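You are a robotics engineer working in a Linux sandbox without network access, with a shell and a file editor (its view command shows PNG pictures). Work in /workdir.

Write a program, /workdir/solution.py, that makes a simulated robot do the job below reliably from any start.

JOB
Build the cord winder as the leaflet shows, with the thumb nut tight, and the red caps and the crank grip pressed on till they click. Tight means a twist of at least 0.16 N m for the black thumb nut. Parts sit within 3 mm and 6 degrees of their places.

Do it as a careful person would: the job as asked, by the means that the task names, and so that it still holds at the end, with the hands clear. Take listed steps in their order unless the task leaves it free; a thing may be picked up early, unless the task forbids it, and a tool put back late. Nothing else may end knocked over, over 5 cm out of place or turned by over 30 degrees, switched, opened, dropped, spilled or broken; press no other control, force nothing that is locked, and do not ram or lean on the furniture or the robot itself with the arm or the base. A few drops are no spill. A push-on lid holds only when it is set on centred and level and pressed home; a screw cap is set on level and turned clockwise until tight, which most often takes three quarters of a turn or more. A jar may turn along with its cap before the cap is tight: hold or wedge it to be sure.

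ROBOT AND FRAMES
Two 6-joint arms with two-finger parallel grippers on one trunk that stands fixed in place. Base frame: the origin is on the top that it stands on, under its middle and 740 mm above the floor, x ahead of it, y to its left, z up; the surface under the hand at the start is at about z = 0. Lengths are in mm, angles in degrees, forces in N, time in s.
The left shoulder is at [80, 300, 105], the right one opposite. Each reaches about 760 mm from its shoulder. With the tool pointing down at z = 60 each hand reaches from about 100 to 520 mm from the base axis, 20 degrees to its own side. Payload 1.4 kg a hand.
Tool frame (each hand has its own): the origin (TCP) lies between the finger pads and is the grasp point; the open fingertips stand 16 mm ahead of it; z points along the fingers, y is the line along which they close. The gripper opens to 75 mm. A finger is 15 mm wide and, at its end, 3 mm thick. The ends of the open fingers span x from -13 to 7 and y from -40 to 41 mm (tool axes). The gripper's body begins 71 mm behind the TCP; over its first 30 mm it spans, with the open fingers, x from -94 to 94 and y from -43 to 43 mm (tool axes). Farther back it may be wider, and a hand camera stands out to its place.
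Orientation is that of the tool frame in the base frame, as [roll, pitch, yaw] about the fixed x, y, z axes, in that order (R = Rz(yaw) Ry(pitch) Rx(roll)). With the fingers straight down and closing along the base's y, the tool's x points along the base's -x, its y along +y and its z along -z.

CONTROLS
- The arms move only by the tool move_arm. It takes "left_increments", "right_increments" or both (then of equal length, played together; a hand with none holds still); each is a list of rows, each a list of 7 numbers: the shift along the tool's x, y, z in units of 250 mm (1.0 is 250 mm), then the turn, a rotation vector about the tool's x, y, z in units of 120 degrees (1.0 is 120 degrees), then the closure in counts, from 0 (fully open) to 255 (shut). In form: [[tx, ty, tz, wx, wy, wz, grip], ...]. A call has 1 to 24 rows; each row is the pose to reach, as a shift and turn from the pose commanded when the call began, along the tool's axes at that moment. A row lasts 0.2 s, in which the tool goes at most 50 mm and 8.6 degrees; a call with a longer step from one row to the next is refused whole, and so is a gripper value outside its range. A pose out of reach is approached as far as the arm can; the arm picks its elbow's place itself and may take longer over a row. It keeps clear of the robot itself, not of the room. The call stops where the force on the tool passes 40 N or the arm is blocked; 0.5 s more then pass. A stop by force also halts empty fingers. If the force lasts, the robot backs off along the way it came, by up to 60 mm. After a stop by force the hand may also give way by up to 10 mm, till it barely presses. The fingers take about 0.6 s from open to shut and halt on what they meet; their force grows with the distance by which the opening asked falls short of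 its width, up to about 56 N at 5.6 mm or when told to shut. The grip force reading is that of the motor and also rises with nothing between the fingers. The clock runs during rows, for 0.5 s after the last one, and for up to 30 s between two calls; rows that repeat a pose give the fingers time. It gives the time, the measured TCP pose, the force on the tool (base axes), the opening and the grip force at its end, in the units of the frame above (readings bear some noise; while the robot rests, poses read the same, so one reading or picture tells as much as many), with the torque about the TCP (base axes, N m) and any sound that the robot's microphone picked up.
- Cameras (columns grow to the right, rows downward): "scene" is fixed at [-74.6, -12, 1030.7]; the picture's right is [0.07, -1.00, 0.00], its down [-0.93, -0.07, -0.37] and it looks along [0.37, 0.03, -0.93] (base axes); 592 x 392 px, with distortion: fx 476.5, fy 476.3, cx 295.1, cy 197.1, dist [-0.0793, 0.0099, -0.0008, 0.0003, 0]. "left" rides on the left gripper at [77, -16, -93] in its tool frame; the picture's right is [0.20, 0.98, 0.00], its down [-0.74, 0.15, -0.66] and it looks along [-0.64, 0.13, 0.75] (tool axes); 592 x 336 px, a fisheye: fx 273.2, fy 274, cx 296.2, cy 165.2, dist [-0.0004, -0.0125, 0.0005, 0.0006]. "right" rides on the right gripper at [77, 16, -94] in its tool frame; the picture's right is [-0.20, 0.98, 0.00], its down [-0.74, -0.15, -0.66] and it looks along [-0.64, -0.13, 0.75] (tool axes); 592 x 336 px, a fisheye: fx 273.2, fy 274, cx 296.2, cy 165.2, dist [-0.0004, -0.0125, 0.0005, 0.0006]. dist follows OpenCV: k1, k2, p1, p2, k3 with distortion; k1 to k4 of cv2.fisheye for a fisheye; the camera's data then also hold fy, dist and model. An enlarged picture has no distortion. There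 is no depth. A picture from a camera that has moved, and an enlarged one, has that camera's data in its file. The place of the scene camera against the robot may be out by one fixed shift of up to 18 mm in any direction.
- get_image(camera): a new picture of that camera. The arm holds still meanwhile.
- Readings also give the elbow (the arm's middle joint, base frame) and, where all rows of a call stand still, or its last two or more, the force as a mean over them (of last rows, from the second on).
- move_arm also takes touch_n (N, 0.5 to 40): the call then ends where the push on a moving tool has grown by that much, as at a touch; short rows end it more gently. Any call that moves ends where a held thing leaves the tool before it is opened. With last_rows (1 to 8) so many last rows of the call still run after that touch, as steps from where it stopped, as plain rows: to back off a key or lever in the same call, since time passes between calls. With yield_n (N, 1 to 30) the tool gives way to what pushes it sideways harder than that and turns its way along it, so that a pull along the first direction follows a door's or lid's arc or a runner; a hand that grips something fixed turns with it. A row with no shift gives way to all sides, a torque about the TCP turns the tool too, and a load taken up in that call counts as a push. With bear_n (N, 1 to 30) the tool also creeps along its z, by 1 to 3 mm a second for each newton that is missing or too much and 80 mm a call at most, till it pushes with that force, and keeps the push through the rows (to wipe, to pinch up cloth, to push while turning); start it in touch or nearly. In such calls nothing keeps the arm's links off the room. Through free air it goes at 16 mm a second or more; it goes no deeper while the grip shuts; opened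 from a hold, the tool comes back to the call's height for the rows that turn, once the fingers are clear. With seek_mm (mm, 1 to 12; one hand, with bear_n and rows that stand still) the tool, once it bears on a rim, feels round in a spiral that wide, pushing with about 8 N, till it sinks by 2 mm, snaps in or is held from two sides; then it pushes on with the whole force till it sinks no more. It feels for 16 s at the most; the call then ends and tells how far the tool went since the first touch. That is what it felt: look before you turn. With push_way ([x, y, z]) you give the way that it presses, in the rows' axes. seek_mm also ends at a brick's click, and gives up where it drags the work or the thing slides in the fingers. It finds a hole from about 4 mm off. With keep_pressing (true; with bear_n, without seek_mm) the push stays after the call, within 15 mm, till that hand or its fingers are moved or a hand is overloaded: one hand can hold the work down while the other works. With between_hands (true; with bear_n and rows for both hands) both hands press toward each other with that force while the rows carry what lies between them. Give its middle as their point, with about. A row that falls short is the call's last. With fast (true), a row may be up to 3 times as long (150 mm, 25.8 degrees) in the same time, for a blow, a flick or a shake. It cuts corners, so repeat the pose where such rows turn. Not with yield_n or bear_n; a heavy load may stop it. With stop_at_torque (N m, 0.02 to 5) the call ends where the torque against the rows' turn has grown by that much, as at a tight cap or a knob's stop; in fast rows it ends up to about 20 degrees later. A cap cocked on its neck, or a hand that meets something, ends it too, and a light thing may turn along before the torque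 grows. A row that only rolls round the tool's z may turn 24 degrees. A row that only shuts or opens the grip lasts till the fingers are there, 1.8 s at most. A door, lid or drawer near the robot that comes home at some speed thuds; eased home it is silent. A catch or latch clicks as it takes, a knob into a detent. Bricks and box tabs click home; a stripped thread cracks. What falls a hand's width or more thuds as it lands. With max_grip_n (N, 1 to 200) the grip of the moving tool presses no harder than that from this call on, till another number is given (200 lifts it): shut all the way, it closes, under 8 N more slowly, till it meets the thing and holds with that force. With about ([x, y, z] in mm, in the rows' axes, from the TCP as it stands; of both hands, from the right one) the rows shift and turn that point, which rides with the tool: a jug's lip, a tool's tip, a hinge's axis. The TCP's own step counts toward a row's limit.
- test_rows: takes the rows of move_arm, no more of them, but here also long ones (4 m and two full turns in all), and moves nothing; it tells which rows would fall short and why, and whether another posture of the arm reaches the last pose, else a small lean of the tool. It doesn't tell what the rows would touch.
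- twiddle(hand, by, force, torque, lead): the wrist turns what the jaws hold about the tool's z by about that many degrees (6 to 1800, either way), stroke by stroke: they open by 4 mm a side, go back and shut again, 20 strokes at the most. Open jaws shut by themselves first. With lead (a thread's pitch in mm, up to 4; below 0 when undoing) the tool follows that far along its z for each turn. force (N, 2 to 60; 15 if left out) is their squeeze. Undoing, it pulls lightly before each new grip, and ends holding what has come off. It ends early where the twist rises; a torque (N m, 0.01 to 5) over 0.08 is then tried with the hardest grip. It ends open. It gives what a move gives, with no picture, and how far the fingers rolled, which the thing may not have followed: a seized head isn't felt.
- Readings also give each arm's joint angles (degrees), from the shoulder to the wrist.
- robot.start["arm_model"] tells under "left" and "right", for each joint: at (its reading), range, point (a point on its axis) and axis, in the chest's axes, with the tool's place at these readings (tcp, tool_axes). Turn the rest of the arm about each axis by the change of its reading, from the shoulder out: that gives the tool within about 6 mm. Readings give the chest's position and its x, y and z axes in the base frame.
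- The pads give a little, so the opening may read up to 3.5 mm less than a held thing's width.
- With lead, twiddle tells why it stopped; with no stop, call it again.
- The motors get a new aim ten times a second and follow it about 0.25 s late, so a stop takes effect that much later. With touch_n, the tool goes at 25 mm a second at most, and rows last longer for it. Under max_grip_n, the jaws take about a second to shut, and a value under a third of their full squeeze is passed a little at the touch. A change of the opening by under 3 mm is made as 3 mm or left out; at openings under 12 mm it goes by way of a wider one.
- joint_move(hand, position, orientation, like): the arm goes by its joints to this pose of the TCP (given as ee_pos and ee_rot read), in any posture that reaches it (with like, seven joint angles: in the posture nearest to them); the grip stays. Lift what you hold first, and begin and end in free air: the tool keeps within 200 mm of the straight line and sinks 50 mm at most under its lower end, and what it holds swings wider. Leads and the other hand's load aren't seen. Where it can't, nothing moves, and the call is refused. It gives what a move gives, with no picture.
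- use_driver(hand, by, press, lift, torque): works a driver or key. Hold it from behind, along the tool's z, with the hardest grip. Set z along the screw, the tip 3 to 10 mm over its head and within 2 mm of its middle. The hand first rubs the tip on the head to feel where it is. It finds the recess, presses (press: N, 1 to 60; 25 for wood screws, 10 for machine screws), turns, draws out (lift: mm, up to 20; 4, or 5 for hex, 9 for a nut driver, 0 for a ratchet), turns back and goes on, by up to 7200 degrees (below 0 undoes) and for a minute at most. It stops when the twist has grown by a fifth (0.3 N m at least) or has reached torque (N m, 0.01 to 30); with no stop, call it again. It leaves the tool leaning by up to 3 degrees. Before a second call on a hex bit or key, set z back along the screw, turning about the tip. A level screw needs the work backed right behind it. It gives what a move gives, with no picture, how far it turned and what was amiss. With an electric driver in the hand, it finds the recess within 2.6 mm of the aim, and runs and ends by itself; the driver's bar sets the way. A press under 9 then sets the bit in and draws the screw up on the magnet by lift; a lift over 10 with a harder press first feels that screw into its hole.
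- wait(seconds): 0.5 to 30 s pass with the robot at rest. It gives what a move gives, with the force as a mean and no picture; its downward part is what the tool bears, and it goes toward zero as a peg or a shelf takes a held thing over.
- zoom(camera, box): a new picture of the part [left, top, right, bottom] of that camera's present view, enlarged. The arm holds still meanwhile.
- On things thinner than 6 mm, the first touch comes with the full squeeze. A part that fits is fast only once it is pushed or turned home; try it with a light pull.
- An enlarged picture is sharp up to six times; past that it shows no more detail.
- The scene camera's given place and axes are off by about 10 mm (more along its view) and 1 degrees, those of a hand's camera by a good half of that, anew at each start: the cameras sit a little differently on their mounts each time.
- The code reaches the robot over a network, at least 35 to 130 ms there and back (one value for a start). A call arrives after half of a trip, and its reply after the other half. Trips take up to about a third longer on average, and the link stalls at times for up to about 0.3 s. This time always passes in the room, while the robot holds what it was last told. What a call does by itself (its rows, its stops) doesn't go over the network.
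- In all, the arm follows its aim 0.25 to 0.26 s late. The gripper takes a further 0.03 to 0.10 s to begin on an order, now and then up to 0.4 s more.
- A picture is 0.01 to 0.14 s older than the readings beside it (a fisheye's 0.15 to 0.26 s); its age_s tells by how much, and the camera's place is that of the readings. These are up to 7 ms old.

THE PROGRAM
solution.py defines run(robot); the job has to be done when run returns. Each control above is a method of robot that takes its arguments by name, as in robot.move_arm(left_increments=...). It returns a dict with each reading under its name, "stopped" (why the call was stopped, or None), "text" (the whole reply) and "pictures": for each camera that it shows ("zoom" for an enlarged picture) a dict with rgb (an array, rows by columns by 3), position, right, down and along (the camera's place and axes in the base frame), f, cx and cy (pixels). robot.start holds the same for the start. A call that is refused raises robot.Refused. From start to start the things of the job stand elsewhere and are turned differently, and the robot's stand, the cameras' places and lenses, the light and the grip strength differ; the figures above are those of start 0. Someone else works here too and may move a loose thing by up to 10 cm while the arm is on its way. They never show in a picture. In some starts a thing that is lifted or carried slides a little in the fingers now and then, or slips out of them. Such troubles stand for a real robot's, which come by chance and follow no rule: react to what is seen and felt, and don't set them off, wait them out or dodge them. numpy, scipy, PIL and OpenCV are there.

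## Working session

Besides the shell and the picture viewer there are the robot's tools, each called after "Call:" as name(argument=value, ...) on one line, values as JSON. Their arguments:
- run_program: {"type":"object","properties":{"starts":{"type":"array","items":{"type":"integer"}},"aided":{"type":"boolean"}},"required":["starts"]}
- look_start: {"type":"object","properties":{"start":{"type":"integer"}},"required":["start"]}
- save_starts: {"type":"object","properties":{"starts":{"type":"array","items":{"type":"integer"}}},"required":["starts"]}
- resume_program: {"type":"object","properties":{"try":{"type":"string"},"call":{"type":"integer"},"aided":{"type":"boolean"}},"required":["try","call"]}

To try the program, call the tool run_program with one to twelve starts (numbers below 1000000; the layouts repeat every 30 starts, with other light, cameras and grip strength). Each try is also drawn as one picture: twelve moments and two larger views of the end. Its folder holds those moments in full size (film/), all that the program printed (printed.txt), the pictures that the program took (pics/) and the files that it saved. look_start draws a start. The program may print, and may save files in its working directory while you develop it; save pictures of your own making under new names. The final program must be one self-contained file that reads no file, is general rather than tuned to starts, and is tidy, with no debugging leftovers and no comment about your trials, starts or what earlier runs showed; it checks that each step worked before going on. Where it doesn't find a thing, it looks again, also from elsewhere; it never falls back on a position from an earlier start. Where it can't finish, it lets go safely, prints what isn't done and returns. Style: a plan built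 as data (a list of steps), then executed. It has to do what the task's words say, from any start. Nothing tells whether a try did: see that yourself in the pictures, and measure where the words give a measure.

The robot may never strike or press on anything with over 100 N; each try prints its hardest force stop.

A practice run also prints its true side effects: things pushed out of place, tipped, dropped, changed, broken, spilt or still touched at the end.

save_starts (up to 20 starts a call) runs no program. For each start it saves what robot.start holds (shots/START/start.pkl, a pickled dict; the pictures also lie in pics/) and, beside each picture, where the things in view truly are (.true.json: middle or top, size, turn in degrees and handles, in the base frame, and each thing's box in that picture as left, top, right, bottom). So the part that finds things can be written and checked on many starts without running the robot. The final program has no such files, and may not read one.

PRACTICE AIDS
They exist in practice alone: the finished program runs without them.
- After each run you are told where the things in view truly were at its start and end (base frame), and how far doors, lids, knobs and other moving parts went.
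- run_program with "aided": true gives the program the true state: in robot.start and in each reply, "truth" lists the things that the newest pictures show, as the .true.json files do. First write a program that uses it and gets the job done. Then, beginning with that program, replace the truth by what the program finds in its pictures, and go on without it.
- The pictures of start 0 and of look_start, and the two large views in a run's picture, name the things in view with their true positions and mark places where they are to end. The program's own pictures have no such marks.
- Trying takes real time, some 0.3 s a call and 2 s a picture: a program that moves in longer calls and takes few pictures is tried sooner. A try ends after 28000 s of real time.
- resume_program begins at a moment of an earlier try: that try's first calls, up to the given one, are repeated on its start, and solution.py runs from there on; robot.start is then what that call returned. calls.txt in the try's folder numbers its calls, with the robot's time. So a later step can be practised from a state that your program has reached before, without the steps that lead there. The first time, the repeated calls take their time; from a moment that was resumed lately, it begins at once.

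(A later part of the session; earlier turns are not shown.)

View /workdir/runs/056_start206/film.png

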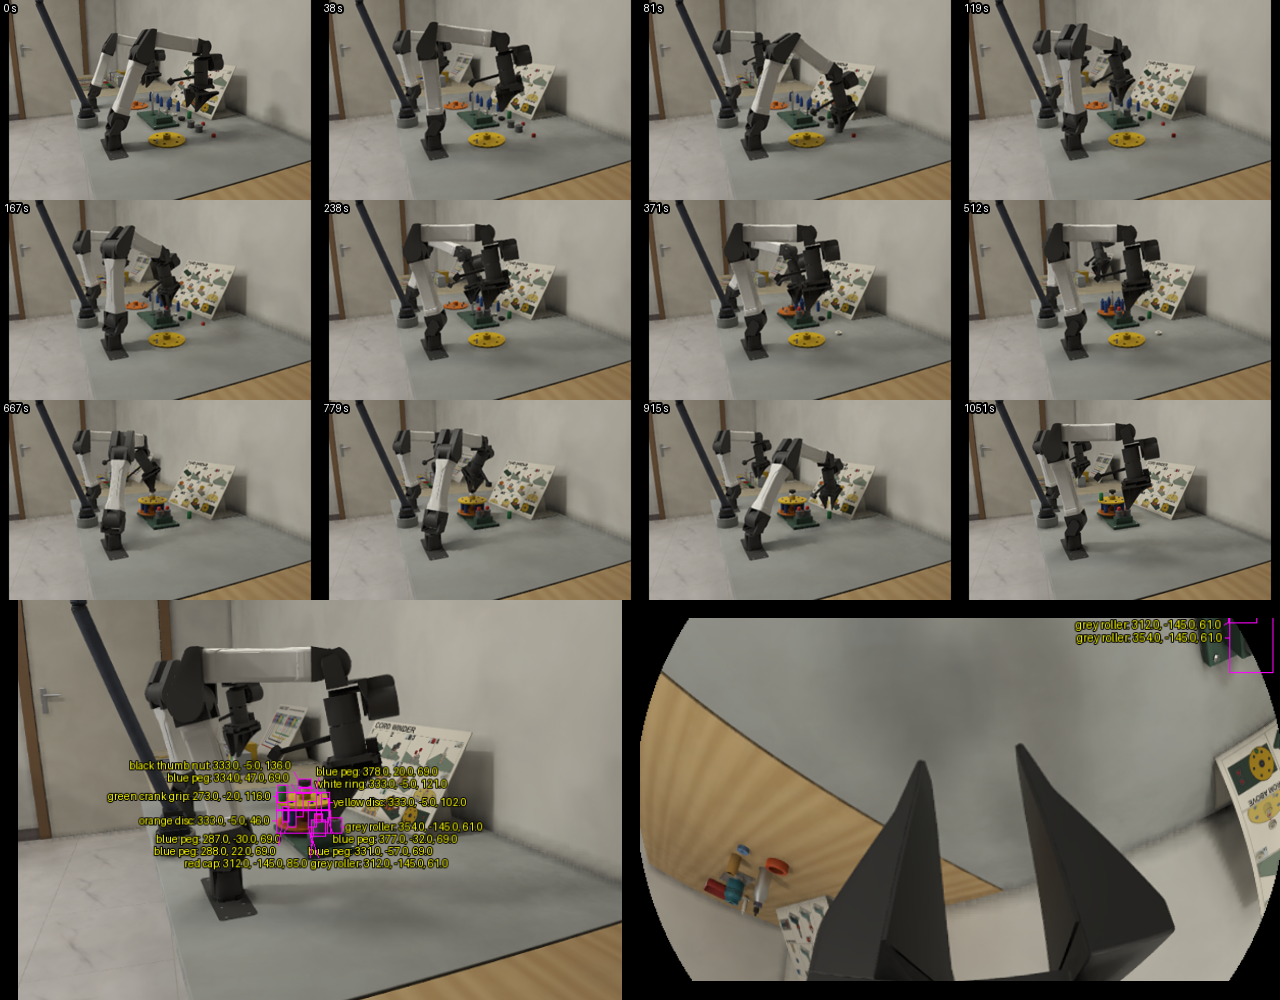

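```bash
cd /workdir && tail -110 runs/056_start206/calls.txt | cut -c1-170; ls runs/056_start206/pics | tail -40; ls runs/056_start206/film; cat fp.py
```

```text
557 878.8 s move_arm
558 883.7 s move_arm
559 885.5 s move_arm
560 887.0 s move_arm
561 888.0 s move_arm
562 889.2 s move_arm
563 890.9 s move_arm
564 892.1 s move_arm
565 896.7 s move_arm
566 897.8 s move_arm
567 899.0 s move_arm
568 900.4 s move_arm
569 901.7 s move_arm
570 902.8 s move_arm
571 903.9 s move_arm
572 905.1 s move_arm
573 906.8 s move_arm
574 908.8 s move_arm
575 909.0 s zoom
576 913.8 s move_arm
577 915.0 s move_arm
578 915.2 s zoom
579 917.0 s move_arm
580 917.2 s zoom
581 919.2 s move_arm
582 920.2 s move_arm
583 921.3 s move_arm
584 922.5 s move_arm
585 924.4 s move_arm
586 924.5 s zoom
587 928.8 s move_arm
588 928.9 s zoom
589 931.5 s move_arm
590 931.7 s zoom
591 934.6 s move_arm
592 934.8 s zoom
593 938.2 s move_arm
594 940.2 s move_arm
595 942.3 s move_arm
596 943.5 s move_arm
597 945.0 s move_arm
598 946.3 s move_arm
599 946.5 s zoom
600 949.6 s move_arm
601 951.1 s move_arm
602 952.5 s move_arm
603 953.8 s move_arm
604 955.2 s move_arm
605 956.7 s move_arm
606 958.2 s move_arm
607 959.2 s move_arm
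608 965.1 s move_arm
609 967.5 s move_arm
610 968.6 s move_arm
611 969.8 s move_arm
612 971.7 s move_arm
613 971.8 s test_rows
614 973.3 s move_arm
615 974.4 s move_arm
616 974.5 s zoom
617 976.1 s move_arm
618 976.3 s zoom
619 977.6 s move_arm
620 978.7 s move_arm
621 979.7 s move_arm
622 981.2 s move_arm
623 982.8 s move_arm
624 982.9 s zoom
625 987.7 s move_arm
626 987.8 s zoom
627 990.4 s move_arm
628 990.5 s zoom
629 993.0 s move_arm
630 993.2 s zoom
631 996.0 s move_arm
632 996.1 s zoom
633 999.4 s move_arm
634 1001.0 s move_arm
635 1003.2 s move_arm
636 1004.3 s move_arm
637 1005.8 s move_arm
638 1007.6 s move_arm
639 1007.8 s zoom
640 1010.2 s move_arm
641 1011.3 s move_arm
642 1011.4 s zoom
643 1013.4 s move_arm
644 1015.2 s move_arm
645 1016.3 s move_arm
646 1017.3 s move_arm
647 1019.4 s move_arm
648 1023.4 s move_arm
649 1024.5 s move_arm
650 1025.7 s move_arm
651 1027.4 s move_arm
652 1027.5 s zoom
653 1030.4 s move_arm
654 1031.4 s move_arm
655 1031.6 s zoom
656 1033.4 s move_arm
657 1035.2 s move_arm
658 1036.3 s move_arm
659 1037.3 s move_arm
660 1039.2 s move_arm
661 1041.8 s move_arm
662 1042.9 s move_arm
663 1044.2 s move_arm
664 1045.8 s move_arm
665 1046.0 s zoom
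666 1050.8 s move_arm
629_zoom.json
629_zoom.png
633_zoom.json
633_zoom.png
635_zoom.json
635_zoom.png
641_zoom.json
641_zoom.png
643_zoom.json
643_zoom.png
645_zoom.json
645_zoom.png
647_zoom.json
647_zoom.png
654_zoom.json
654_zoom.png
672_zoom.json
672_zoom.png
674_zoom.json
674_zoom.png
680_zoom.json
680_zoom.png
682_zoom.json
682_zoom.png
684_zoom.json
684_zoom.png
686_zoom.json
686_zoom.png
688_zoom.json
688_zoom.png
695_zoom.json
695_zoom.png
698_zoom.json
698_zoom.png
709_zoom.json
709_zoom.png
712_zoom.json
712_zoom.png
722_zoom.json
722_zoom.png
00_0s.png
01_38s.png
02_81s.png
03_119s.png
04_167s.png
05_238s.png
06_371s.png
07_512s.png
08_667s.png
09_779s.png
10_915s.png
11_1051s.png
# fp.py size cols run call,call,...: pictures of a final-build run by call number
import sys,glob,cv2,numpy as np
size,cols,run=int(sys.argv[1]),int(sys.argv[2]),sys.argv[3]
d=glob.glob(f'/workdir/runs/{run}*')[0]
calls=[int(l.split()[0]) for l in open(d+'/calls.txt') if l.split() and l.split()[-1]=='zoom']
pics=sorted(glob.glob(d+'/pics/*_zoom.png'))
print(len(calls),len(pics))
M=dict(zip(calls,pics)); ims=[]
for n in map(int,sys.argv[4].split(',')):
    im=cv2.imread(M[n])[::-1,::-1]; im=cv2.resize(im,(size,size),interpolation=cv2.INTER_AREA); cv2.putText(im,f'{n}',(4,16),0,.5,(0,255,255),1,cv2.LINE_AA); ims.append(im)
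while len(ims)%cols: ims.append(np.zeros_like(ims[0]))
cv2.imwrite('/workdir/tmp/a.png',np.vstack([np.hstack(ims[i:i+cols]) for i in range(0,len(ims),cols)]))
```

```bash
cd /workdir && wc -l src/* && cat src/h_work.py
```

```text
   233 src/a_geom.py
   103 src/b_shapes.py
   299 src/c_vision.py
   233 src/d_arm.py
   284 src/e_table.py
   233 src/f_survey.py
   135 src/g_grasp.py
   790 src/h_work.py
  2310 total


# ------------------------------------------------------------------ taking a part and putting it down

# How far from the shaft a part has to stand for a hand to get at it once the reel is there.
REEL_SPACE = 130.0


def padded(body, margin):
    corners = body.corners()
    return np.vstack([corners + way * margin for way in np.vstack([np.eye(3), -np.eye(3)])])


def fine_fit(view, part, others, spread, reach, axes=np.eye(4)):
    """The fit of a part that is known to within reach; its colour helps if that is far."""
    others = view.near(part, others + view.hand)
    windows = narrowing(reach * view.scale(part.corners()).max())
    plain = part.kind.colour in ("white", "black") or part.kind.lying
    by_colour = windows if reach > 1.5 and not plain else []
    return Fit([(view, [part], others)], part.middle, spread, by_colour,
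               windows[len(by_colour):] + [5, 4, 3, 2.5, 2, 2], axes, SLACK)


def along_sight(camera, point, rise):
    """The shift, along the camera's line of sight, that raises the point by so much."""
    ray = point - camera[:3, 3]
    return shift(*(ray * rise / ray[2]))


def check_posture(view, table, part, merit):
    """Makes sure that no other posture of a loose part has clearly more merit in the view."""
    postures = part.kind.upright.postures
    if len(postures) > 1:
        rival = recognise([view], postures, part.pose[:3, 3], table.bodies([part]))
        dbg('rival', postures.index(rival.kind), rival.pose[:3, 3], '%.0f %.2f' % (heading(rival.pose[:2, 0]), rival.merit))
        if rival.merit > merit + 0.2:
            table.parts[table.parts.index(part)] = rival
            raise Trouble(f"the {part.kind.name} doesn't rest as it seemed to")


def locate(view, table, part, reach):
    """The pose of a loose part as the view shows it; the part is given up as lost if it doesn't."""
    others = table.bodies([part])
    found = fit_resting(view, part, others, reach)
    rough = along_sight(view.camera, found.middle, part.pose[2, 3] - found.pose[2, 3]) @ found.pose
    best = 0.42, rough if found.merit > FAIR_MERIT else None
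    turn = 3 if part.kind.marks or part.kind.lying else 0.01
    for guess, doubt in ((found, 1), (part, 3), (part, 1.5), (part, 5)):
        fit = fine_fit(view, guess, others, [3, 3, 0.7, 0.3, 0.3, turn], doubt)
        if fit.quality > best[0] + 0.03:
            best = fit.quality, fit.move @ guess.pose
        if best[0] > 0.62:
            break
    dbg('sight', part.kind.name, best[1] is not None and (best[1] - part.pose)[:3, 3], 'merit %.2f q %.2f' % (found.merit, best[0]))
    if best[0] < 0.6:
        check_posture(view, table, part, max(found.merit, FAIR_MERIT))
    if best[1] is None:
        table.lose(part)
        raise Trouble(f"the {part.kind.name} isn't where it was")
    return best[1]


def sight_loose(view, table, part, reach):
    """Brings a loose part's pose up to date; gives its foot as the arm sees it."""
    pose = locate(view, table, part, reach)
    moved = np.linalg.norm(pose[:2, 3] - part.pose[:2, 3])
    part.pose = pose if part.kind.marks else shift(*pose[:2, 3], part.pose[2, 3]) @ spin(2, heading(pose[:2, 0]))
    if moved > 10:
        raise Trouble(f"the {part.kind.name} has been moved")
    return pose[:3, 3]


def check_neighbours(view, table, part):
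    """Makes sure that the loose parts which the view shows around this one are still there."""
    for other in table.parts:
        near = np.linalg.norm(other.middle - part.middle) < 130 and other is not part
        if near and not other.fitted and view.clarity(other, table.bodies([other])) > 1.4:
            locate(view, table, other, 12)


def centred(pose):
    """The nearest pose in the hand that the two flat pads allow: the axis midway between them."""
    turn = aligning(pose[:3, 2], unit(pose[:3, 2] * [1, 0, 1]))
    return motion(np.r_[0, -pose[1, 3], 0, turn], pose[:3, 3]) @ pose


# How far a held part may be from where it is thought to be, along and about axes of which y crosses
# the pads and z is the part's own: in a fresh hold, at a later look, and after a slide.
FRESH_HOLD = [0.8, 0.2, 1.2, 0.2, 0.5, 1]
SAME_HOLD = [0.05, 0.05, 1, 0.03, 0.03, 1]
SLID_HOLD = [4, 0.3, 6, 0.4, 10, 1]


def sight_held(arm, table, view, spread=SAME_HOLD):
    """Brings the pose of the part in the hand up to date."""
    load, tool, others = arm.load, arm.tool, table.bodies()
    if not arm.grips(load.kind):
        raise Trouble(f"the {load.kind.name} is no longer in the {arm.name} hand")
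    start = tool @ (centred(load.pose) if spread is FRESH_HOLD else load.pose)
    axes = motion(np.r_[0, 0, 0, aligning(-tool[:3, 2], start[:3, 2])], np.zeros(3)) @ tool
    guesses = [(start, spread, reach) for reach in (0.5, 1.5, 3)]
    guesses += [(tool @ centred(inverse(tool) @ shift(z=-drop) @ start), SLID_HOLD, 4) for drop in (0, 4, 8, 13)]
    best = -1.0, start
    for pose, doubt, reach in guesses:
        part = Part(load.kind, turned_to_marks(view, load.kind, pose, view.hand) if load.kind.marks else pose)
        fit = fine_fit(view, part, others, doubt, reach, axes)
        if fit.quality > best[0] + (0.15 if doubt is SLID_HOLD else 0.03):
            best = fit.quality, fit.move @ part.pose
            dbg('   slid?', 'q %.2f' % fit.quality) if doubt is SLID_HOLD else None
        if best[0] > 0.7:
            break
    dbg('held', 'q %.2f' % best[0], 'change', _step(inverse(tool) @ best[1] @ inverse(load.pose), load.pose[:3, 3]), 'at', (inverse(tool) @ best[1])[:3, 3], 'lean %.1f' % lean(best[1]), 'w', arm.opening)
    if best[0] < 0.3:
        raise Trouble(f"the {load.kind.name} can't be made out in the {arm.name} hand")
    load.pose = inverse(tool) @ best[1]


def pick(grasp, table):
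    arm, part, kind = grasp.arm, grasp.part, grasp.part.kind

    def tool_for(foot, back):
        return grasp.pick_pose(foot, grasp.pick_bearing) @ shift(z=-back)

    travel(arm, table, tool_for(part.pose[:3, 3], HOVER))
    arm.set_opening(kind.width + PICK_PLAY, max_grip_n=200)
    view = arm.view(WIDE_BOX)
    foot = sight_loose(view, table, part, 20)
    check_neighbours(view, table, part)
    arm.line(tool_for(foot, 16))
    foot = sight_loose(arm.view_of(padded(part, 5)), table, part, 5)
    arm.settle(tool_for(foot, 0), 1.8, 3)
    arm.set_opening(0)
    dbg('closed', arm.opening, arm.tool[:3, 3] - tool_for(foot, 0)[:3, 3])
    if not arm.grips(kind):
        arm.set_opening(kind.width + PICK_PLAY)
        table.lose(part)
        raise Trouble(f"the {arm.name} hand didn't get hold of the {kind.name}")
    table.parts.remove(part)
    arm.load = Part(kind.upright, inverse(arm.tool) @ shift(z=foot[2] - part.pose[2, 3]) @ part.pose @ kind.turn)
    arm.line(shift(z=25) @ arm.tool, free=False)
    sight_held(arm, table, arm.view_of(padded(arm.load.moved(arm.tool), 6)), FRESH_HOLD)


def upright_tool(load, foot, bearing):
    """The tool, facing along the bearing, with which the load is upright with its foot at that point."""
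    tool = hand_pose((0, 0, 0), bearing, 0)
    held = tool @ load.pose
    return motion(np.r_[foot - held[:3, 3], aligning(held[:3, 2], UP)], held[:3, 3]) @ tool


def ways_down(load):
    """The load in each posture in which the hand can put it down, the best first.

    Where that takes a steep tilt, it is put down leaning by a part of what would topple it.
    """
    level = load.pose @ spin(2, heading(load.pose[1, :2]) - 90) if len(load.kind.postures) > 1 else load.pose
    for posture in load.kind.postures:
        for roll in (0, 180)[:1 + posture.lying]:
            pose = level @ spin(2, roll) @ inverse(posture.turn)
            tilt, leeway = heading(-pose[[2, 0], 2]), 0.4 * heading((posture.height, posture.footprint))
            leaning = math.radians(np.clip(tilt - np.clip(tilt, -25, 41), -leeway, leeway))
            if abs(tilt) < 62:
                pose = motion([0, 0, 0, 0, -leaning, 0], pose[:3, 3]) @ pose
                yield Part(posture, pose @ shift(z=-abs(leaning) * posture.footprint / 2))


def free_place(arm, load, cloud):
    """A place on the table and a bearing for putting the load down, so that it can be taken again; or None."""
    places = np.array([(x, y, 0.0) for x in range(-100, 200, 15) for y in range(-310, 390, 15)
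                       if math.dist((x, y), SHAFT) > REEL_SPACE + 15])
    room = cKDTree(cloud[:, :2]).query(places[:, :2])[0] - load.kind.radius
    merits = np.minimum(room, 60) - 0.2 * np.abs(np.linalg.norm(places[:, :2] - arm.foot, axis=1) - 330)

    def rate(foot, bearing):
        tools = [upright_tool(load, foot + UP * z, bearing) for z in (0, 30)]
        if load.fallen:
            again = heading((tools[0] @ load.pose)[:2, 0]) + 180 if load.kind.lying else bearing
            tools += [grasp_pose(foot, load.kind, again, RIGHTING_TILT) @ shift(z=-back) for back in (0, HOVER)]
        return ease(arm, tools, load.kind.width + PICK_PLAY, cloud)

    for foot in places[np.argsort(-merits)][:80]:
        rating, bearing = best_bearing(arm.bearing_to(foot), lambda bearing: rate(foot, bearing))
        if rating > -8:
            return foot, bearing
    return None


def put_down(arm, table):
    """Puts the part in the hand down on a free place of the table, as nearly upright as the hold allows."""
    for load in ways_down(arm.load):
        place = free_place(arm, load, table.cloud())
        if place:
            break
    else:
        raise Trouble(f"there is no free place for the {arm.load.kind.name}")
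    foot, bearing = place
    travel(arm, table, upright_tool(load, foot + UP * 25, bearing))
    arm.line(upright_tool(load, foot - UP * 3, bearing), pace=4, free=False)
    arm.relax()
    pose, arm.load = arm.tool @ load.pose, None
    dbg('put down', load.kind.name, load.kind.upright.postures.index(load.kind), pose[:3, 3], 'lean %.1f' % lean(pose), 'bearing %.0f tilt %.0f' % (bearing, 180 - lean(arm.tool)))
    table.parts.append(Part(load.kind, shift(*pose[:2, 3]) @ spin(2, heading(pose[:2, 0]))))
    arm.set_opening(load.kind.width + PICK_PLAY)
    arm.line(shift(z=15) @ arm.tool @ shift(z=-20))


def set_aside(arms, table, parts, attempt):
    """Moves one of the parts to a place where it is easy to take, or else a part that is in the way."""
    beside = [other for other in table.parts if not other.fitted and other not in parts
              and any(math.dist(other.middle, part.middle) < other.kind.radius + 60 for part in parts)]
    grasp = choose_grasp(arms, table, parts, None, attempt) or choose_grasp(arms, table, beside, None, attempt)
    if not grasp:
        raise Trouble(f"no hand can take the {parts[0].kind.name}")
    dbg('ASIDE', grasp.part.kind.name, grasp.arm.name, grasp.part.pose[:2, 3], 'tilt', grasp.tilt, 'rating %.1f' % grasp.rating)
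    make_room(arms, table, grasp.arm)
    pick(grasp, table)
    put_down(grasp.arm, table)
    if grasp.part in beside:
        raise Trouble(f"the {grasp.part.kind.name} was in the way")


def from_shaft(part):
    return math.dist(part.pose[:2, 3], SHAFT)


def candidates(table, step):
    """The parts to choose from: one that hangs on the post already, else one that crowds the shaft, else all."""
    parts = table.loose(step.kind)
    if not parts:
        raise Trouble(f"no {step.kind.name} is to be found")
    hanging = [part for part in parts if math.dist(part.pose[:2, 3], step.pose(table, 0)[:2, 3]) < 5]
    return hanging or [part for part in parts if from_shaft(part) < REEL_SPACE] or parts


# ------------------------------------------------------------------ putting a part on its post

def rough_turn(view, reel, others):
    """By how many degrees the reel has turned, going by where its colours lie in the view."""
    corners = view.project(np.vstack([part.corners() for part in reel]))
    low, high = np.maximum(corners.min(0), 0), np.minimum(corners.max(0), view.size)
    pitch = 1.4 * view.scale(reel[-1].middle)
    pixels = np.stack(np.meshgrid(*[np.arange(a, b, pitch) for a, b in zip(low, high)]), -1).reshape(-1, 2)
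    before = view.cast(others, pixels)[0]
    levels = {part.kind.colour: sample(view.colour(part.kind.colour), pixels) for part in reel}
    rest = 1 - np.max(list(levels.values()), axis=0)
    table = np.array([levels.get(solid.colour, rest) for part in reel for solid in part.solids] + [rest])

    def agreement(turn):
        reach, owner = view.cast([part.moved(about_shaft(turn)) for part in reel], pixels)
        return table[np.where(reach < before, owner, -1), np.arange(len(pixels))].sum() - 0.4 * abs(turn)

    rough = max(range(-28, 29, 4), key=agreement)
    return max(range(rough - 2, rough + 3), key=agreement)


# How far the winder may be from where the arm takes it to be: at a first look and at a later one.
FIRST_LOOK = [2, 2, 1, 0.4, 0.4, 0.4]
LATER_LOOK = [0.5, 0.5, 0.15, 0.15, 0.15, 0.15]
SEATED = 2.5


def sight_fixture(arm, table, step, view, reach):
    """Ties the arm's frame to the winder, where the view shows it well, and notes how the reel is turned."""
    reel, end = table.reel(), step.pose(table, step.top)[:3, 3]
    windows = narrowing(reach * view.scale(end))
    rounds = windows, windows[-2:] + [5, 4, 3, 2.5, 2, 2]
    frame = [table.plate] + [part for part in table.parts if part.fitted and part not in reel]
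    pieces = [Body([solid], part.pose) for part in reel for solid in part.solids]
    still = [piece for piece in pieces if np.linalg.norm(piece.corners().mean(0)[:2] - SHAFT) < 5]

    def others(but):
        return view.hand + ([arm.load.moved(arm.tool)] if arm.load else []) + table.bodies(but + [table.leaflet])

    fit = Fit([(view, frame + still, others(frame + reel) + [piece for piece in pieces if piece not in still])],
              end, FIRST_LOOK if reach > 2 else LATER_LOOK, *rounds, slack=SLACK)
    dbg('fixture', 'q %.2f n %d' % (fit.quality, fit.count), _step(fit.move, end))
    if fit.quality < 0.4 or fit.count < 40:
        return
    arm.correct(inverse(fit.move), view)
    if reel:
        rough = rough_turn(view, reel, others(reel))
        table.turn_reel(rough)
        axis, play = np.r_[SHAFT, end[2]], 0.4 if step.carrier else 0.01
        fit = Fit([(view, reel, others(reel))], axis, [play, play, play / 4, play, play, 1.5], *rounds, slack=SLACK)
        turn = math.degrees(step_of(fit.move, axis)[5])
        dbg('   reel q %.2f' % fit.quality, _step(fit.move, axis), 'rough', rough)
        table.turn_reel(turn)
        arm.correct(about_shaft(turn) @ inverse(fit.move), view)


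def height_on_post(view, table, step, part):
    """The height at which the view shows the part on its post; None if it doesn't."""
    on_post = inverse(step.pose(table, 0)) @ part.pose
    best = 0.47 if part.kind is PEG else 0.35, None
    for height in [on_post[2, 3], *np.arange(step.seat, step.top + 2, 4)]:
< truncated lines 305-451 >
...f.arm.reply[self.arm.name + '_force'], 'lean %.1f' % lean(self.arm.tool @ self.arm.load.pose))

    def let_go(self):
        """Opens the hand and lifts it; gives the part, which should now be on its seat."""
        arm, step, table = self.arm, self.step, self.table
        held, above = arm.tool @ arm.load.pose, self.tool_for(step.top + ABOVE)
        if step.carrier:
            dragged = wrap(heading(held[:2, 3] - SHAFT) - heading(step.pose(table, 0)[:2, 3] - SHAFT))
            table.turn_reel(dragged if abs(dragged) > 2.5 else 0)
        yaw = wrap(heading(held[:2, 0]), 60 if step.kind is ORANGE else 360)
        part = Part(step.kind, shift(*step.pose(table, step.seat)[:3, 3]) @ spin(2, yaw))
        arm.load = None
        table.parts.append(part)
        arm.set_opening(step.kind.width + RELEASE_PLAY)
        arm.line(shift(z=above[2, 3] - arm.tool[2, 3]) @ arm.tool)
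        return part


def put_on(arms, table, step, attempt, pressed=False):
    """Puts a part on its post and makes sure that it sits on its seat."""
    fitting = Fitting(arms, table, step, attempt)
    try:
        fitting.thread_on()
        if pressed:
            fitting.press()
    except Trouble:
        if fitting.arm.grips(step.kind):
            raise
    fitting.arm.relax()
    part = fitting.let_go()
    above = sight_on_post(fitting.arm, table, step, part) - step.seat
    if above > SEATED:
        raise Trouble(f"the {step.kind.name} hangs {above:.0f} mm above its seat")
    if pressed and not fitting.clicked:
        raise Trouble(f"the {step.kind.name} hasn't clicked")
    part.pose = shift(z=-above) @ part.pose
    part.steps.append(step)


def clear_and_put_on(arms, table, step, attempt):
    """First moves the small parts that would be hard to get at beside the reel."""
    for part in [part for part in table.parts if not part.fitted and not part.kind.marks]:
        if from_shaft(part) < REEL_SPACE:
            set_aside(arms, table, [part], attempt)
    put_on(arms, table, step, attempt)


def click_on(arms, table, step, attempt):
    put_on(arms, table, step, attempt, pressed=True)


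def check_again(arm, table, step, part):
    """Looks at a fitted part from other sides; its step is undone if it is off its seat."""
    above = sight_on_post(arm, table, step, part) - step.seat
    if above > SEATED:
        part.steps.clear()
        raise Trouble(f"the {part.kind.name} has come {above:.0f} mm off its seat")
    part.pose = shift(z=-above) @ part.pose


# ------------------------------------------------------------------ standing the pegs on their studs

# The opening that takes in a peg which is cocked on its stud, and how much higher than usual it is closed.
COCKED_OPENING, COCKED_RISE = 62.0, 19.0


def straighten(arm, table, peg):
    """Closes the fingers loosely round a peg's top, from two sides. If it is cocked on its stud, it slides down."""
    step, cloud = peg.steps[0], table.cloud([peg])

    def hold(bearing):
        tools = [grasp_pose(peg.pose[:3, 3] + COCKED_RISE * UP, PEG, bearing, tilt) for tilt in TILTS[1:5]]
        rated = [(ease(arm, [tool, shift(z=35) @ tool], COCKED_OPENING, cloud), tool) for tool in tools]
        return max(rated, key=lambda pair: pair[0])

    rating, middle = best_bearing(arm.bearing_to(peg.middle), lambda way: min(hold(way - 45)[0], hold(way + 45)[0]))
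    dbg('STRAIGHTEN', step.name, 'rating %.1f' % rating, 'swing %.0f' % (middle - arm.bearing_to(peg.middle)))
    if rating < -20:
        raise Trouble(f"the {arm.name} hand can't get round the {PEG.name}")
    for bearing in (middle - 45, middle + 45):
        travel(arm, table, shift(z=35) @ hold(bearing)[1])
        arm.set_opening(COCKED_OPENING)
        sight_fixture(arm, table, step, arm.view(WIDE_BOX), 3)
        arm.settle(hold(bearing)[1], 1.5, 3)
        arm.set_opening(PEG.width + 3)
        arm.set_opening(PEG.width + PICK_PLAY)
        arm.line(shift(z=35) @ arm.tool)


def stands(view, table, peg):
    height = height_on_post(view, table, peg.steps[0], peg)
    return height is not None and height < peg.steps[0].seat + SEATED


def check_pegs(arm, table, swing):
    """Makes sure that the fitted pegs stand; the step of one that can't be made to is undone."""
    pegs = table.fitted(PEG)
    travel(arm, table, lookout(arm, (*SHAFT, 60), swing, 25, 200))
    view = arm.view(WIDE_BOX)
    sight_fixture(arm, table, pegs[-1].steps[0], view, 3)
    for peg in [peg for peg in pegs if not stands(view, table, peg)]:
        try:
            straighten(arm, table, peg)
            check_again(arm, table, peg.steps[0], peg)
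        except Trouble:
            dbg('PEG OFF', _tb.format_exc()[-90:])
            peg.steps.clear()
    if table.fitted(PEG) != pegs:
        raise Trouble(f"a {PEG.name} doesn't stand on its stud")


def set_peg(arms, table, step, attempt):
    """Lets a peg slide down its stud by itself, as a peg that rubs there can jolt the others off theirs."""
    fitting = Fitting(arms, table, step, attempt)
    try:
        fitting.pass_gate(*step.gates[0], sure=7.0)
    except Trouble:
        if fitting.arm.grips(PEG):
            raise
    fitting.let_go().steps.append(step)
    check_pegs(fitting.arm, table, 0)


def pegs_upright(arms, table, step, attempt):
    """Looks at the pegs from two more sides, as one that is cocked toward the camera seems to stand."""
    orange = table.fitted(ORANGE)[0]
    arm = nearest_arm(arms, table, orange)
    for swing in (30, -30):
        check_pegs(arm, table, swing)
    orange.steps.append(step)


# ------------------------------------------------------------------ turning the nut

PITCH = 1.25
NUT_OPENING = NUT.width + RELEASE_PLAY + 2
RUNNING_GRIP, RUNNING_TORQUE, TIGHT_TORQUE = 14.0, 0.15, 0.28


class Spanner:
    """Turns the nut about the shaft in strokes of one hand."""

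    def __init__(self, arm, table, nut):
        self.arm, self.nut, self.own = arm, nut, arm.bearing_to(nut.middle)
        cloud = table.cloud([nut])

        def stroke_for(tilt):
            self.tilt = tilt
            ends = [next((swing for swing in np.arange(7, 80, 7.0)
                          if ease(arm, [self.tool_for(way * swing)], NUT_OPENING, cloud) < -8), 84) - 7
                    for way in (1, -1)]
            return np.arange(ends[0], -ends[1] - 1, -7.0)

        self.stroke = stroke_for(max((20, 27, 15, 34), key=lambda tilt: len(stroke_for(tilt))))
        dbg('stroke', self.tilt, self.stroke[0], self.stroke[-1])

    def tool_for(self, swing):
        return grasp_pose(self.nut.pose[:3, 3], NUT, self.own + swing, self.tilt)

    @property
    def swing(self):
        return wrap(heading(-self.arm.tool[:2, 0]) - self.own)

    def turn(self, swings, squeeze, torque):
        """One stroke from a new grip; tells how far it went and whether the twist rose by the torque."""
        arm = self.arm
        back = np.linspace(self.swing, swings[0], int(abs(self.swing - swings[0]) / 7) + 2)[1:]
        arm.follow([arm.joints_for(self.tool_for(swing)) for swing in back], 45)
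        arm.set_opening(0, max_grip_n=squeeze)
        try:
            if not arm.grips(NUT):
                raise Trouble("the hand doesn't get hold of the thumb nut")
            way = [arm.joints_for(shift(z=-2) @ self.tool_for(swing)) for swing in swings[1:]]
            stopped = not arm.follow(way, 45, free=False, stop_at_torque=torque)
            went = swings[0] - self.swing
            dbg('turned by %.0f' % went, stopped, arm.reply[arm.name + '_torque'], arm.opening)
            arm.relax()
        finally:
            arm.set_opening(NUT_OPENING)
        return went, stopped

    def run_down(self, seat):
        """Turns the nut clockwise till a hard grip can't turn it on; tells whether it came to that."""
        for _ in range(int(3000 / np.ptp(self.stroke))):
            went, stopped = self.turn(self.stroke, RUNNING_GRIP, RUNNING_TORQUE)
            self.nut.pose[2, 3] = max(seat, self.nut.pose[2, 3] - PITCH * went / 360)
            while stopped:
                went, stopped = self.turn(np.arange(21, -22, -2.0), 200, TIGHT_TORQUE)
                if stopped and went < 9:
                    return True
        return False


def tighten(arms, table, step, attempt):
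    """Screws the nut down and makes sure that it is tight on its seat."""
    nut = table.fitted(NUT)[0]
    arm = nearest_arm(arms, table, nut)
    spanner = Spanner(arm, table, nut)
    travel(arm, table, shift(z=30) @ spanner.tool_for(0))
    arm.set_opening(NUT_OPENING)
    start = sight_on_post(arm, table, step, nut)
    arm.line(shift(z=30) @ spanner.tool_for(0))
    arm.line(spanner.tool_for(0))
    tight = spanner.run_down(step.seat)
    arm.line(shift(z=30) @ arm.tool)
    arm.line(shift(z=30) @ spanner.tool_for(0))
    height = sight_on_post(arm, table, step, nut)
    if not tight and height > max(start - 1, step.seat + 6):
        nut.steps.clear()
        raise Trouble("the thumb nut doesn't take the thread")
    if not tight or height > step.seat + SEATED:
        raise Trouble("the thumb nut isn't tight on its seat")
    nut.steps.append(step)


# ------------------------------------------------------------------ turning the crank to the front

CRANK_OPENING, CRANK_GRIP = GRIP.width + PICK_PLAY, 8.0
# The longest stroke, and how far the reel trails the soft arm in one (degrees).
CRANK_STROKE, CRANK_LAG = 68.0, 1.5


def crank_angle(table):
    return heading(table.fitted(YELLOW)[0].pose[:2, 0])


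def crank_stroke(table, bearing):
    """Poses of a hand that holds the grip and turns the crank toward the front, as far as one stroke goes."""
    tool = grasp_pose(table.fitted(GRIP)[0].pose[:3, 3] + 3 * UP, GRIP, bearing, 20)
    turn = -np.sign(crank_angle(table)) * min(abs(crank_angle(table)) + CRANK_LAG, CRANK_STROKE)
    return [about_shaft(turn * share) @ tool for share in np.linspace(0, 1, 9)]


def turn_crank(arm, table, step):
    """One stroke, between two looks. The hand bears down a little, so as not to pull at the grip."""
    grip, cloud = table.fitted(GRIP)[0], table.cloud(table.reel())
    liked = arm.bearing_to(grip.middle) + np.clip(crank_angle(table), -CRANK_STROKE, CRANK_STROKE) / 2
    _, bearing = best_bearing(liked, lambda bearing: ease(arm, crank_stroke(table, bearing)[::4], CRANK_OPENING, cloud))
    travel(arm, table, shift(z=35) @ crank_stroke(table, bearing)[0])
    arm.set_opening(CRANK_OPENING)
    check_again(arm, table, step, grip)
    stroke = crank_stroke(table, bearing)
    arm.line(shift(z=35) @ stroke[0])
    arm.settle(stroke[0], 1.5, 3)
    arm.set_opening(0, max_grip_n=CRANK_GRIP)
    start = arm.tool
    try:
        way = [arm.joints_for(shift(z=start[2, 3] - tool[2, 3] - 1.5) @ tool) for tool in stroke[1:]]
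        arm.follow(way, 8, free=False)
        dbg('cranked', arm.opening, arm.tool[:3, 3] - stroke[-1][:3, 3], arm.tool[2, 3] - start[2, 3], 'F', arm.reply[arm.name + '_force'])
        arm.relax()
    finally:
        table.turn_reel(heading((arm.tool @ inverse(start))[:2, 0]))
        arm.set_opening(CRANK_OPENING)
    arm.line(shift(z=35) @ arm.tool)
    check_again(arm, table, step, grip)


def crank_to_front(arms, table, step, attempt):
    """Turns the reel by its grip till it stands as in the leaflet's view from above."""
    grip = table.fitted(GRIP)[0]
    arm = nearest_arm(arms, table, grip)
    for strokes in range(6):
        dbg('CRANK at %.1f' % crank_angle(table))
        if abs(crank_angle(table)) < 1.5 + 0.3 * strokes:
            grip.steps.append(step)
            return
        turn_crank(arm, table, step)
    raise Trouble("the crank doesn't come to the front")


# ------------------------------------------------------------------ the plan

PIN_GATES = [(PIN_TOP, 0.7)]
SHAFT_GATES = [(SHAFT_TOP, 1.5), (126.7, 1.3)]
PEG_GATES = [(100.4, 3.0)]
THREAD_GATES = [(SHAFT_TOP, 0.7)]
CRANK_GATES = [(CRANK_TOP, 0.7)]
PLAN = [
    *[Step(f"grey roller {n}", put_on, ROLLER, None, at, PIN_GATES, 46.4) for n, at in enumerate(PINS, 1)],
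    *[Step(f"red cap {n}", click_on, CAP, None, at, PIN_GATES, 76.9) for n, at in enumerate(PINS, 1)],
    Step("lower white ring", put_on, RING, None, SHAFT, SHAFT_GATES, 20.4),
    Step("orange disc", clear_and_put_on, ORANGE, None, SHAFT, SHAFT_GATES, 30.4),
    *[Step(f"blue peg {n}", set_peg, PEG, ORANGE, at, [(STUD_TOP, 0.8)], 8.0)
      for n, at in enumerate(sorted(STUDS, key=lambda at: at[1] - at[0]), 1)],
    Step("all pegs upright", pegs_upright, ORANGE, None, SHAFT, SHAFT_GATES, 30.4),
    Step("yellow disc", put_on, YELLOW, None, SHAFT, SHAFT_GATES + PEG_GATES, 88.4),
    Step("upper white ring", put_on, RING, None, SHAFT, SHAFT_GATES, 116.4),
    Step("thumb nut on the shaft", put_on, NUT, None, SHAFT, THREAD_GATES, 134.3),
    Step("thumb nut tight", tighten, NUT, None, SHAFT, THREAD_GATES, 126.7),
    Step("green crank grip", click_on, GRIP, YELLOW, CRANK, CRANK_GATES, 8.5),
    Step("crank to the front", crank_to_front, GRIP, YELLOW, CRANK, CRANK_GATES, 8.5),
]
ATTEMPTS = 10


def undone(table):
    return [step for step in PLAN if not any(step in part.steps for part in table.parts)]


def empty_hands(arms, table):
    """Puts down what the hands still hold, and notes where they lost what they don't."""
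    for arm in arms:
        if arm.load and arm.grips(arm.load.kind):
            arm.relax()
            put_down(arm, table)
        elif arm.load:
            dbg('LOST', arm.load.kind.name, arm.tool[:3, 3], arm.robot.get_image(camera="scene") and '')
            arm.load = None
            table.hints.append(arm.tool[:3, 3] * [1, 1, 0])


def execute(arms, table, mishaps):
    """Does the plan's steps in their order; one that fails is tried again, up to a point."""
    attempts = dict.fromkeys(PLAN, 0)
    while undone(table) and max(attempts.values()) < ATTEMPTS:
        step = undone(table)[0]
        dbg(_save(arms, table, PLAN.index(step)))
        try:
            empty_hands(arms, table)
            find_missing(arms, table)
            step.action(arms, table, step, attempts[step])
        except mishaps as trouble:
            dbg('TROUBLE', trouble, '' if isinstance(trouble, Trouble) else _tb.format_exc())
            print(f"{step.name}: {trouble}")
            attempts[step] += 1


def stand_clear(arms, table, mishaps):
    for arm in arms:
        try:
            empty_hands([arm], table)
            park(arm, table)
        except mishaps as trouble:
            print(f"The {arm.name} hand can't stand clear: {trouble}")


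def run(robot):
    arms, table = [Arm(robot, name) for name in SIDES], Table()
    mishaps = (Trouble, robot.Refused, ValueError)
    try:
        survey(arms, table)
    except mishaps as trouble:
        print(f"Nothing is built: {trouble}")
        return
    execute(arms, table, mishaps)
    stand_clear(arms, table, mishaps)
    left = [step.name for step in undone(table)]
    print("Not done: " + ", ".join(left) if left else "The cord winder is built.")
```

```bash
cd /workdir && sed -n 300,455p src/h_work.py; python3 fp.py 320 5 056_start206 575,578,580,586,588,590,592,599,616,618,624,626,628,630,632,639,642,652,655,665
```

```text
        if best[0] > 0.65:
            break
    dbg('SEATED', step.name, 'q %.2f' % best[0], None if best[1] is None else '%+.1f' % (best[1] - step.seat))
    return best[1]


def sight_on_post(arm, table, step, part):
    """Finds at what height the part is on its post, looking again from elsewhere unless it is as low as
    expected. It is given up as lost if no look shows it there."""
    expected, heights = part.pose[2, 3] - step.pose(table, 0)[2, 3], []
    for swing in (None, 25, -25):
        if swing:
            travel(arm, table, lookout(arm, part.middle, swing, 25, 215))
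        on_post = inverse(step.pose(table, 0)) @ part.pose
        view = arm.view(WIDE_BOX) if swing else arm.view_of(padded(part, 25))
        sight_fixture(arm, table, step, view, 3 if swing else 2)
        part.pose = step.pose(table, 0) @ on_post
        height = height_on_post(view, table, step, part)
        if height is not None:
            heights.append(height)
            part.pose = shift(z=height - on_post[2, 3]) @ part.pose
            if height < expected + SEATED:
                return height
    if not heights:
        table.lose(part)
        raise Trouble(f"the {part.kind.name} isn't on its post")
    return heights[-1]


class Fitting:
    """Takes a part and brings it onto its post."""

    def __init__(self, arms, table, step, attempt):
        grasp = choose_grasp(arms, table, candidates(table, step), step, attempt)
        if not grasp:
            set_aside(arms, table, candidates(table, step), attempt)
            raise Trouble(f"the {step.kind.name} had to be moved to get a good hold of it")
        dbg('STEP', step.name, grasp.arm.name, grasp.part.pose[:2, 3], 'tilt', grasp.tilt, 'bearings %.0f %.0f' % (grasp.pick_bearing, wrap(grasp.place_bearing)), 'rating %.1f' % grasp.rating)
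        self.arm, self.bearing, self.table, self.step = grasp.arm, grasp.place_bearing, table, step
        make_room(arms, table, self.arm)
        pick(grasp, table)
        travel(self.arm, table, self.tool_for(step.top + ABOVE))
        view = self.arm.view(WIDE_BOX)
        sight_held(self.arm, table, view)
        sight_fixture(self.arm, table, step, view, 3)
        self.arm.heard = ""

    @property
    def foot(self):
        return carry(self.arm.tool, self.arm.load.pose[:3, 3])

    @property
    def height(self):
        return self.foot[2] - self.step.pose(self.table, 0)[2, 3]

    @property
    def clicked(self):
        return "snap" in self.arm.heard or "click" in self.arm.heard

    def tool_for(self, height):
        """The tool, near the planned bearing, with which the part is upright at this height."""
        load, foot = self.arm.load, self.step.pose(self.table, height)[:3, 3]
        tool = upright_tool(load, foot, self.bearing)
        if not load.kind.marks:
            return tool
        askew = wrap(heading((tool @ load.pose)[:2, 0]) - wanted_yaw(self.table, load.kind), 60)
        return upright_tool(load, foot, self.bearing - askew)

    def look(self):
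        arm, end = self.arm, self.step.pose(self.table, self.step.top)
        below = carry(end, [(x, y, -45) for x, y in around(25)])
        view = arm.view_of(np.vstack([padded(arm.load.moved(arm.tool), 4), below]))
        sight_held(arm, self.table, view)
        sight_fixture(arm, self.table, self.step, view, 1.5)

    def centre(self, gate, aside, within):
        """Nudges the wrist till a turn of the shoulder alone would take the part's foot through the gate."""
        for tries_left in range(6, -1, -1):
            self.look()
            target = self.step.pose(self.table, gate)[:3, 3] + carry(spin(2, self.bearing), (*aside, 0))
            slopes = self.arm.slopes(self.foot)[:, [1, 3, 4]]
            turns = np.linalg.solve(slopes, target - self.foot)
            misses = (np.abs(turns) * np.linalg.norm(slopes, axis=0))[1:]
            dbg('miss', misses * np.sign(turns[1:]), 'gap %.1f' % (self.height - gate))
            if np.linalg.norm(misses) < within + 0.05 * (6 - tries_left) or not tries_left:
                return
            if misses.max() > 4 or self.height < gate + 1.5:
                self.arm.line(self.tool_for(gate + GAP + max(gate + 1.5 - self.height, 0)), pace=5, free=False)
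            else:
                self.arm.nudge(np.r_[0, 0, 0, turns[1:] * (misses > 0.6 * within), 0])

    def plunge(self, gate, sure):
        """Lowers the part at the gate, pushing harder if it seems to be part way in; tells whether it is through."""
        through = gate - min(sure, 0.7 * (gate - self.step.seat))
        for depth, below in ((self.height - gate + 1.64 * sure, np.inf), (4, np.inf), (8, gate - 1)):
            if through <= self.height < below:
                self.arm.plunge(self.foot, depth)
                dbg('PLUNGE', self.step.name, gate, self.foot - self.step.pose(self.table, gate)[:3, 3], 'F', self.arm.reply[self.arm.name + '_force'], 'BLOCKED' * int(self.height > through))
        return self.height < through

    def rest_on(self, gate):
        """A part that rests on a gate is at its height; what the looks missed lies along the line of sight."""
        arm, error = self.arm, self.height - gate
        move = along_sight(arm.tool @ arm.mount, self.foot, np.clip(error, -1, 0.3) - error)
        dbg('RESTS', move[:3, 3])
        arm.load.pose = inverse(arm.tool) @ move @ arm.tool @ arm.load.pose

    def pass_gate(self, gate, within, sure=5.5):
        """Takes the part so many mm past a height where it may catch; tries again, a little aside, if it does."""
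        for aside in ((0, 0), (0, 0), (0, 0), (1.5, 0), (-1.5, 0), (0, 1.5), (0, -1.5), (3, 0), (-3, 0)):
            self.arm.line(self.tool_for(gate + GAP), pace=6, free=gate == self.step.top)
            self.centre(gate, within * np.array(aside), within)
            if self.plunge(gate, sure):
                return
            self.rest_on(gate)
        raise Trouble(f"the {self.step.kind.name} doesn't go onto its post")

    def lower(self, height):
        """Takes the part down to the height, with a light push if it lags."""
        for beyond in (1, 6, 12):
            self.arm.line(self.tool_for(height - beyond), pace=4, free=False)
            dbg('lowered to seat%+.1f: %+.1f' % (height - beyond - self.step.seat, self.height - self.step.seat), (self.foot - self.step.pose(self.table, 0)[:3, 3])[:2], 'F', self.arm.reply[self.arm.name + '_force'], 'w', self.arm.opening)
            if self.height < height + SEATED:
                return True
        return False

    def thread_on(self):
        """Takes the part through its gates and as far down as it goes."""
        for gate, within in self.step.gates:
            self.pass_gate(gate, within)
        if not self.lower(lowest_hold(self.step)):
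            self.look()
            if self.height > self.step.top - 3:
                raise Trouble(f"the {self.step.kind.name} sits on the end of its post")

    def press(self):
        """Pushes the part straight down, harder and harder, till it clicks."""
        start = self.foot
        for force in range(8, 33, 4):
            if self.clicked:
                return
            self.arm.push(self.foot, np.r_[0.4 * (start - self.foot)[:2], -force])
            dbg('pressed', force, '%+.1f' % (self.height - self.step.seat), (self.foot - start)[:2], 'F', self.arm.reply[self.arm.name + '_force'], 'lean %.1f' % lean(self.arm.tool @ self.arm.load.pose))

    def let_go(self):
        """Opens the hand and lifts it; gives the part, which should now be on its seat."""
        arm, step, table = self.arm, self.step, self.table
        held, above = arm.tool @ arm.load.pose, self.tool_for(step.top + ABOVE)
        if step.carrier:
            dragged = wrap(heading(held[:2, 3] - SHAFT) - heading(step.pose(table, 0)[:2, 3] - SHAFT))
            table.turn_reel(dragged if abs(dragged) > 2.5 else 0)
        yaw = wrap(heading(held[:2, 0]), 60 if step.kind is ORANGE else 360)
        part = Part(step.kind, shift(*step.pose(table, step.seat)[:3, 3]) @ spin(2, yaw))
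        arm.load = None
        table.parts.append(part)
        arm.set_opening(step.kind.width + RELEASE_PLAY)
181 181
```

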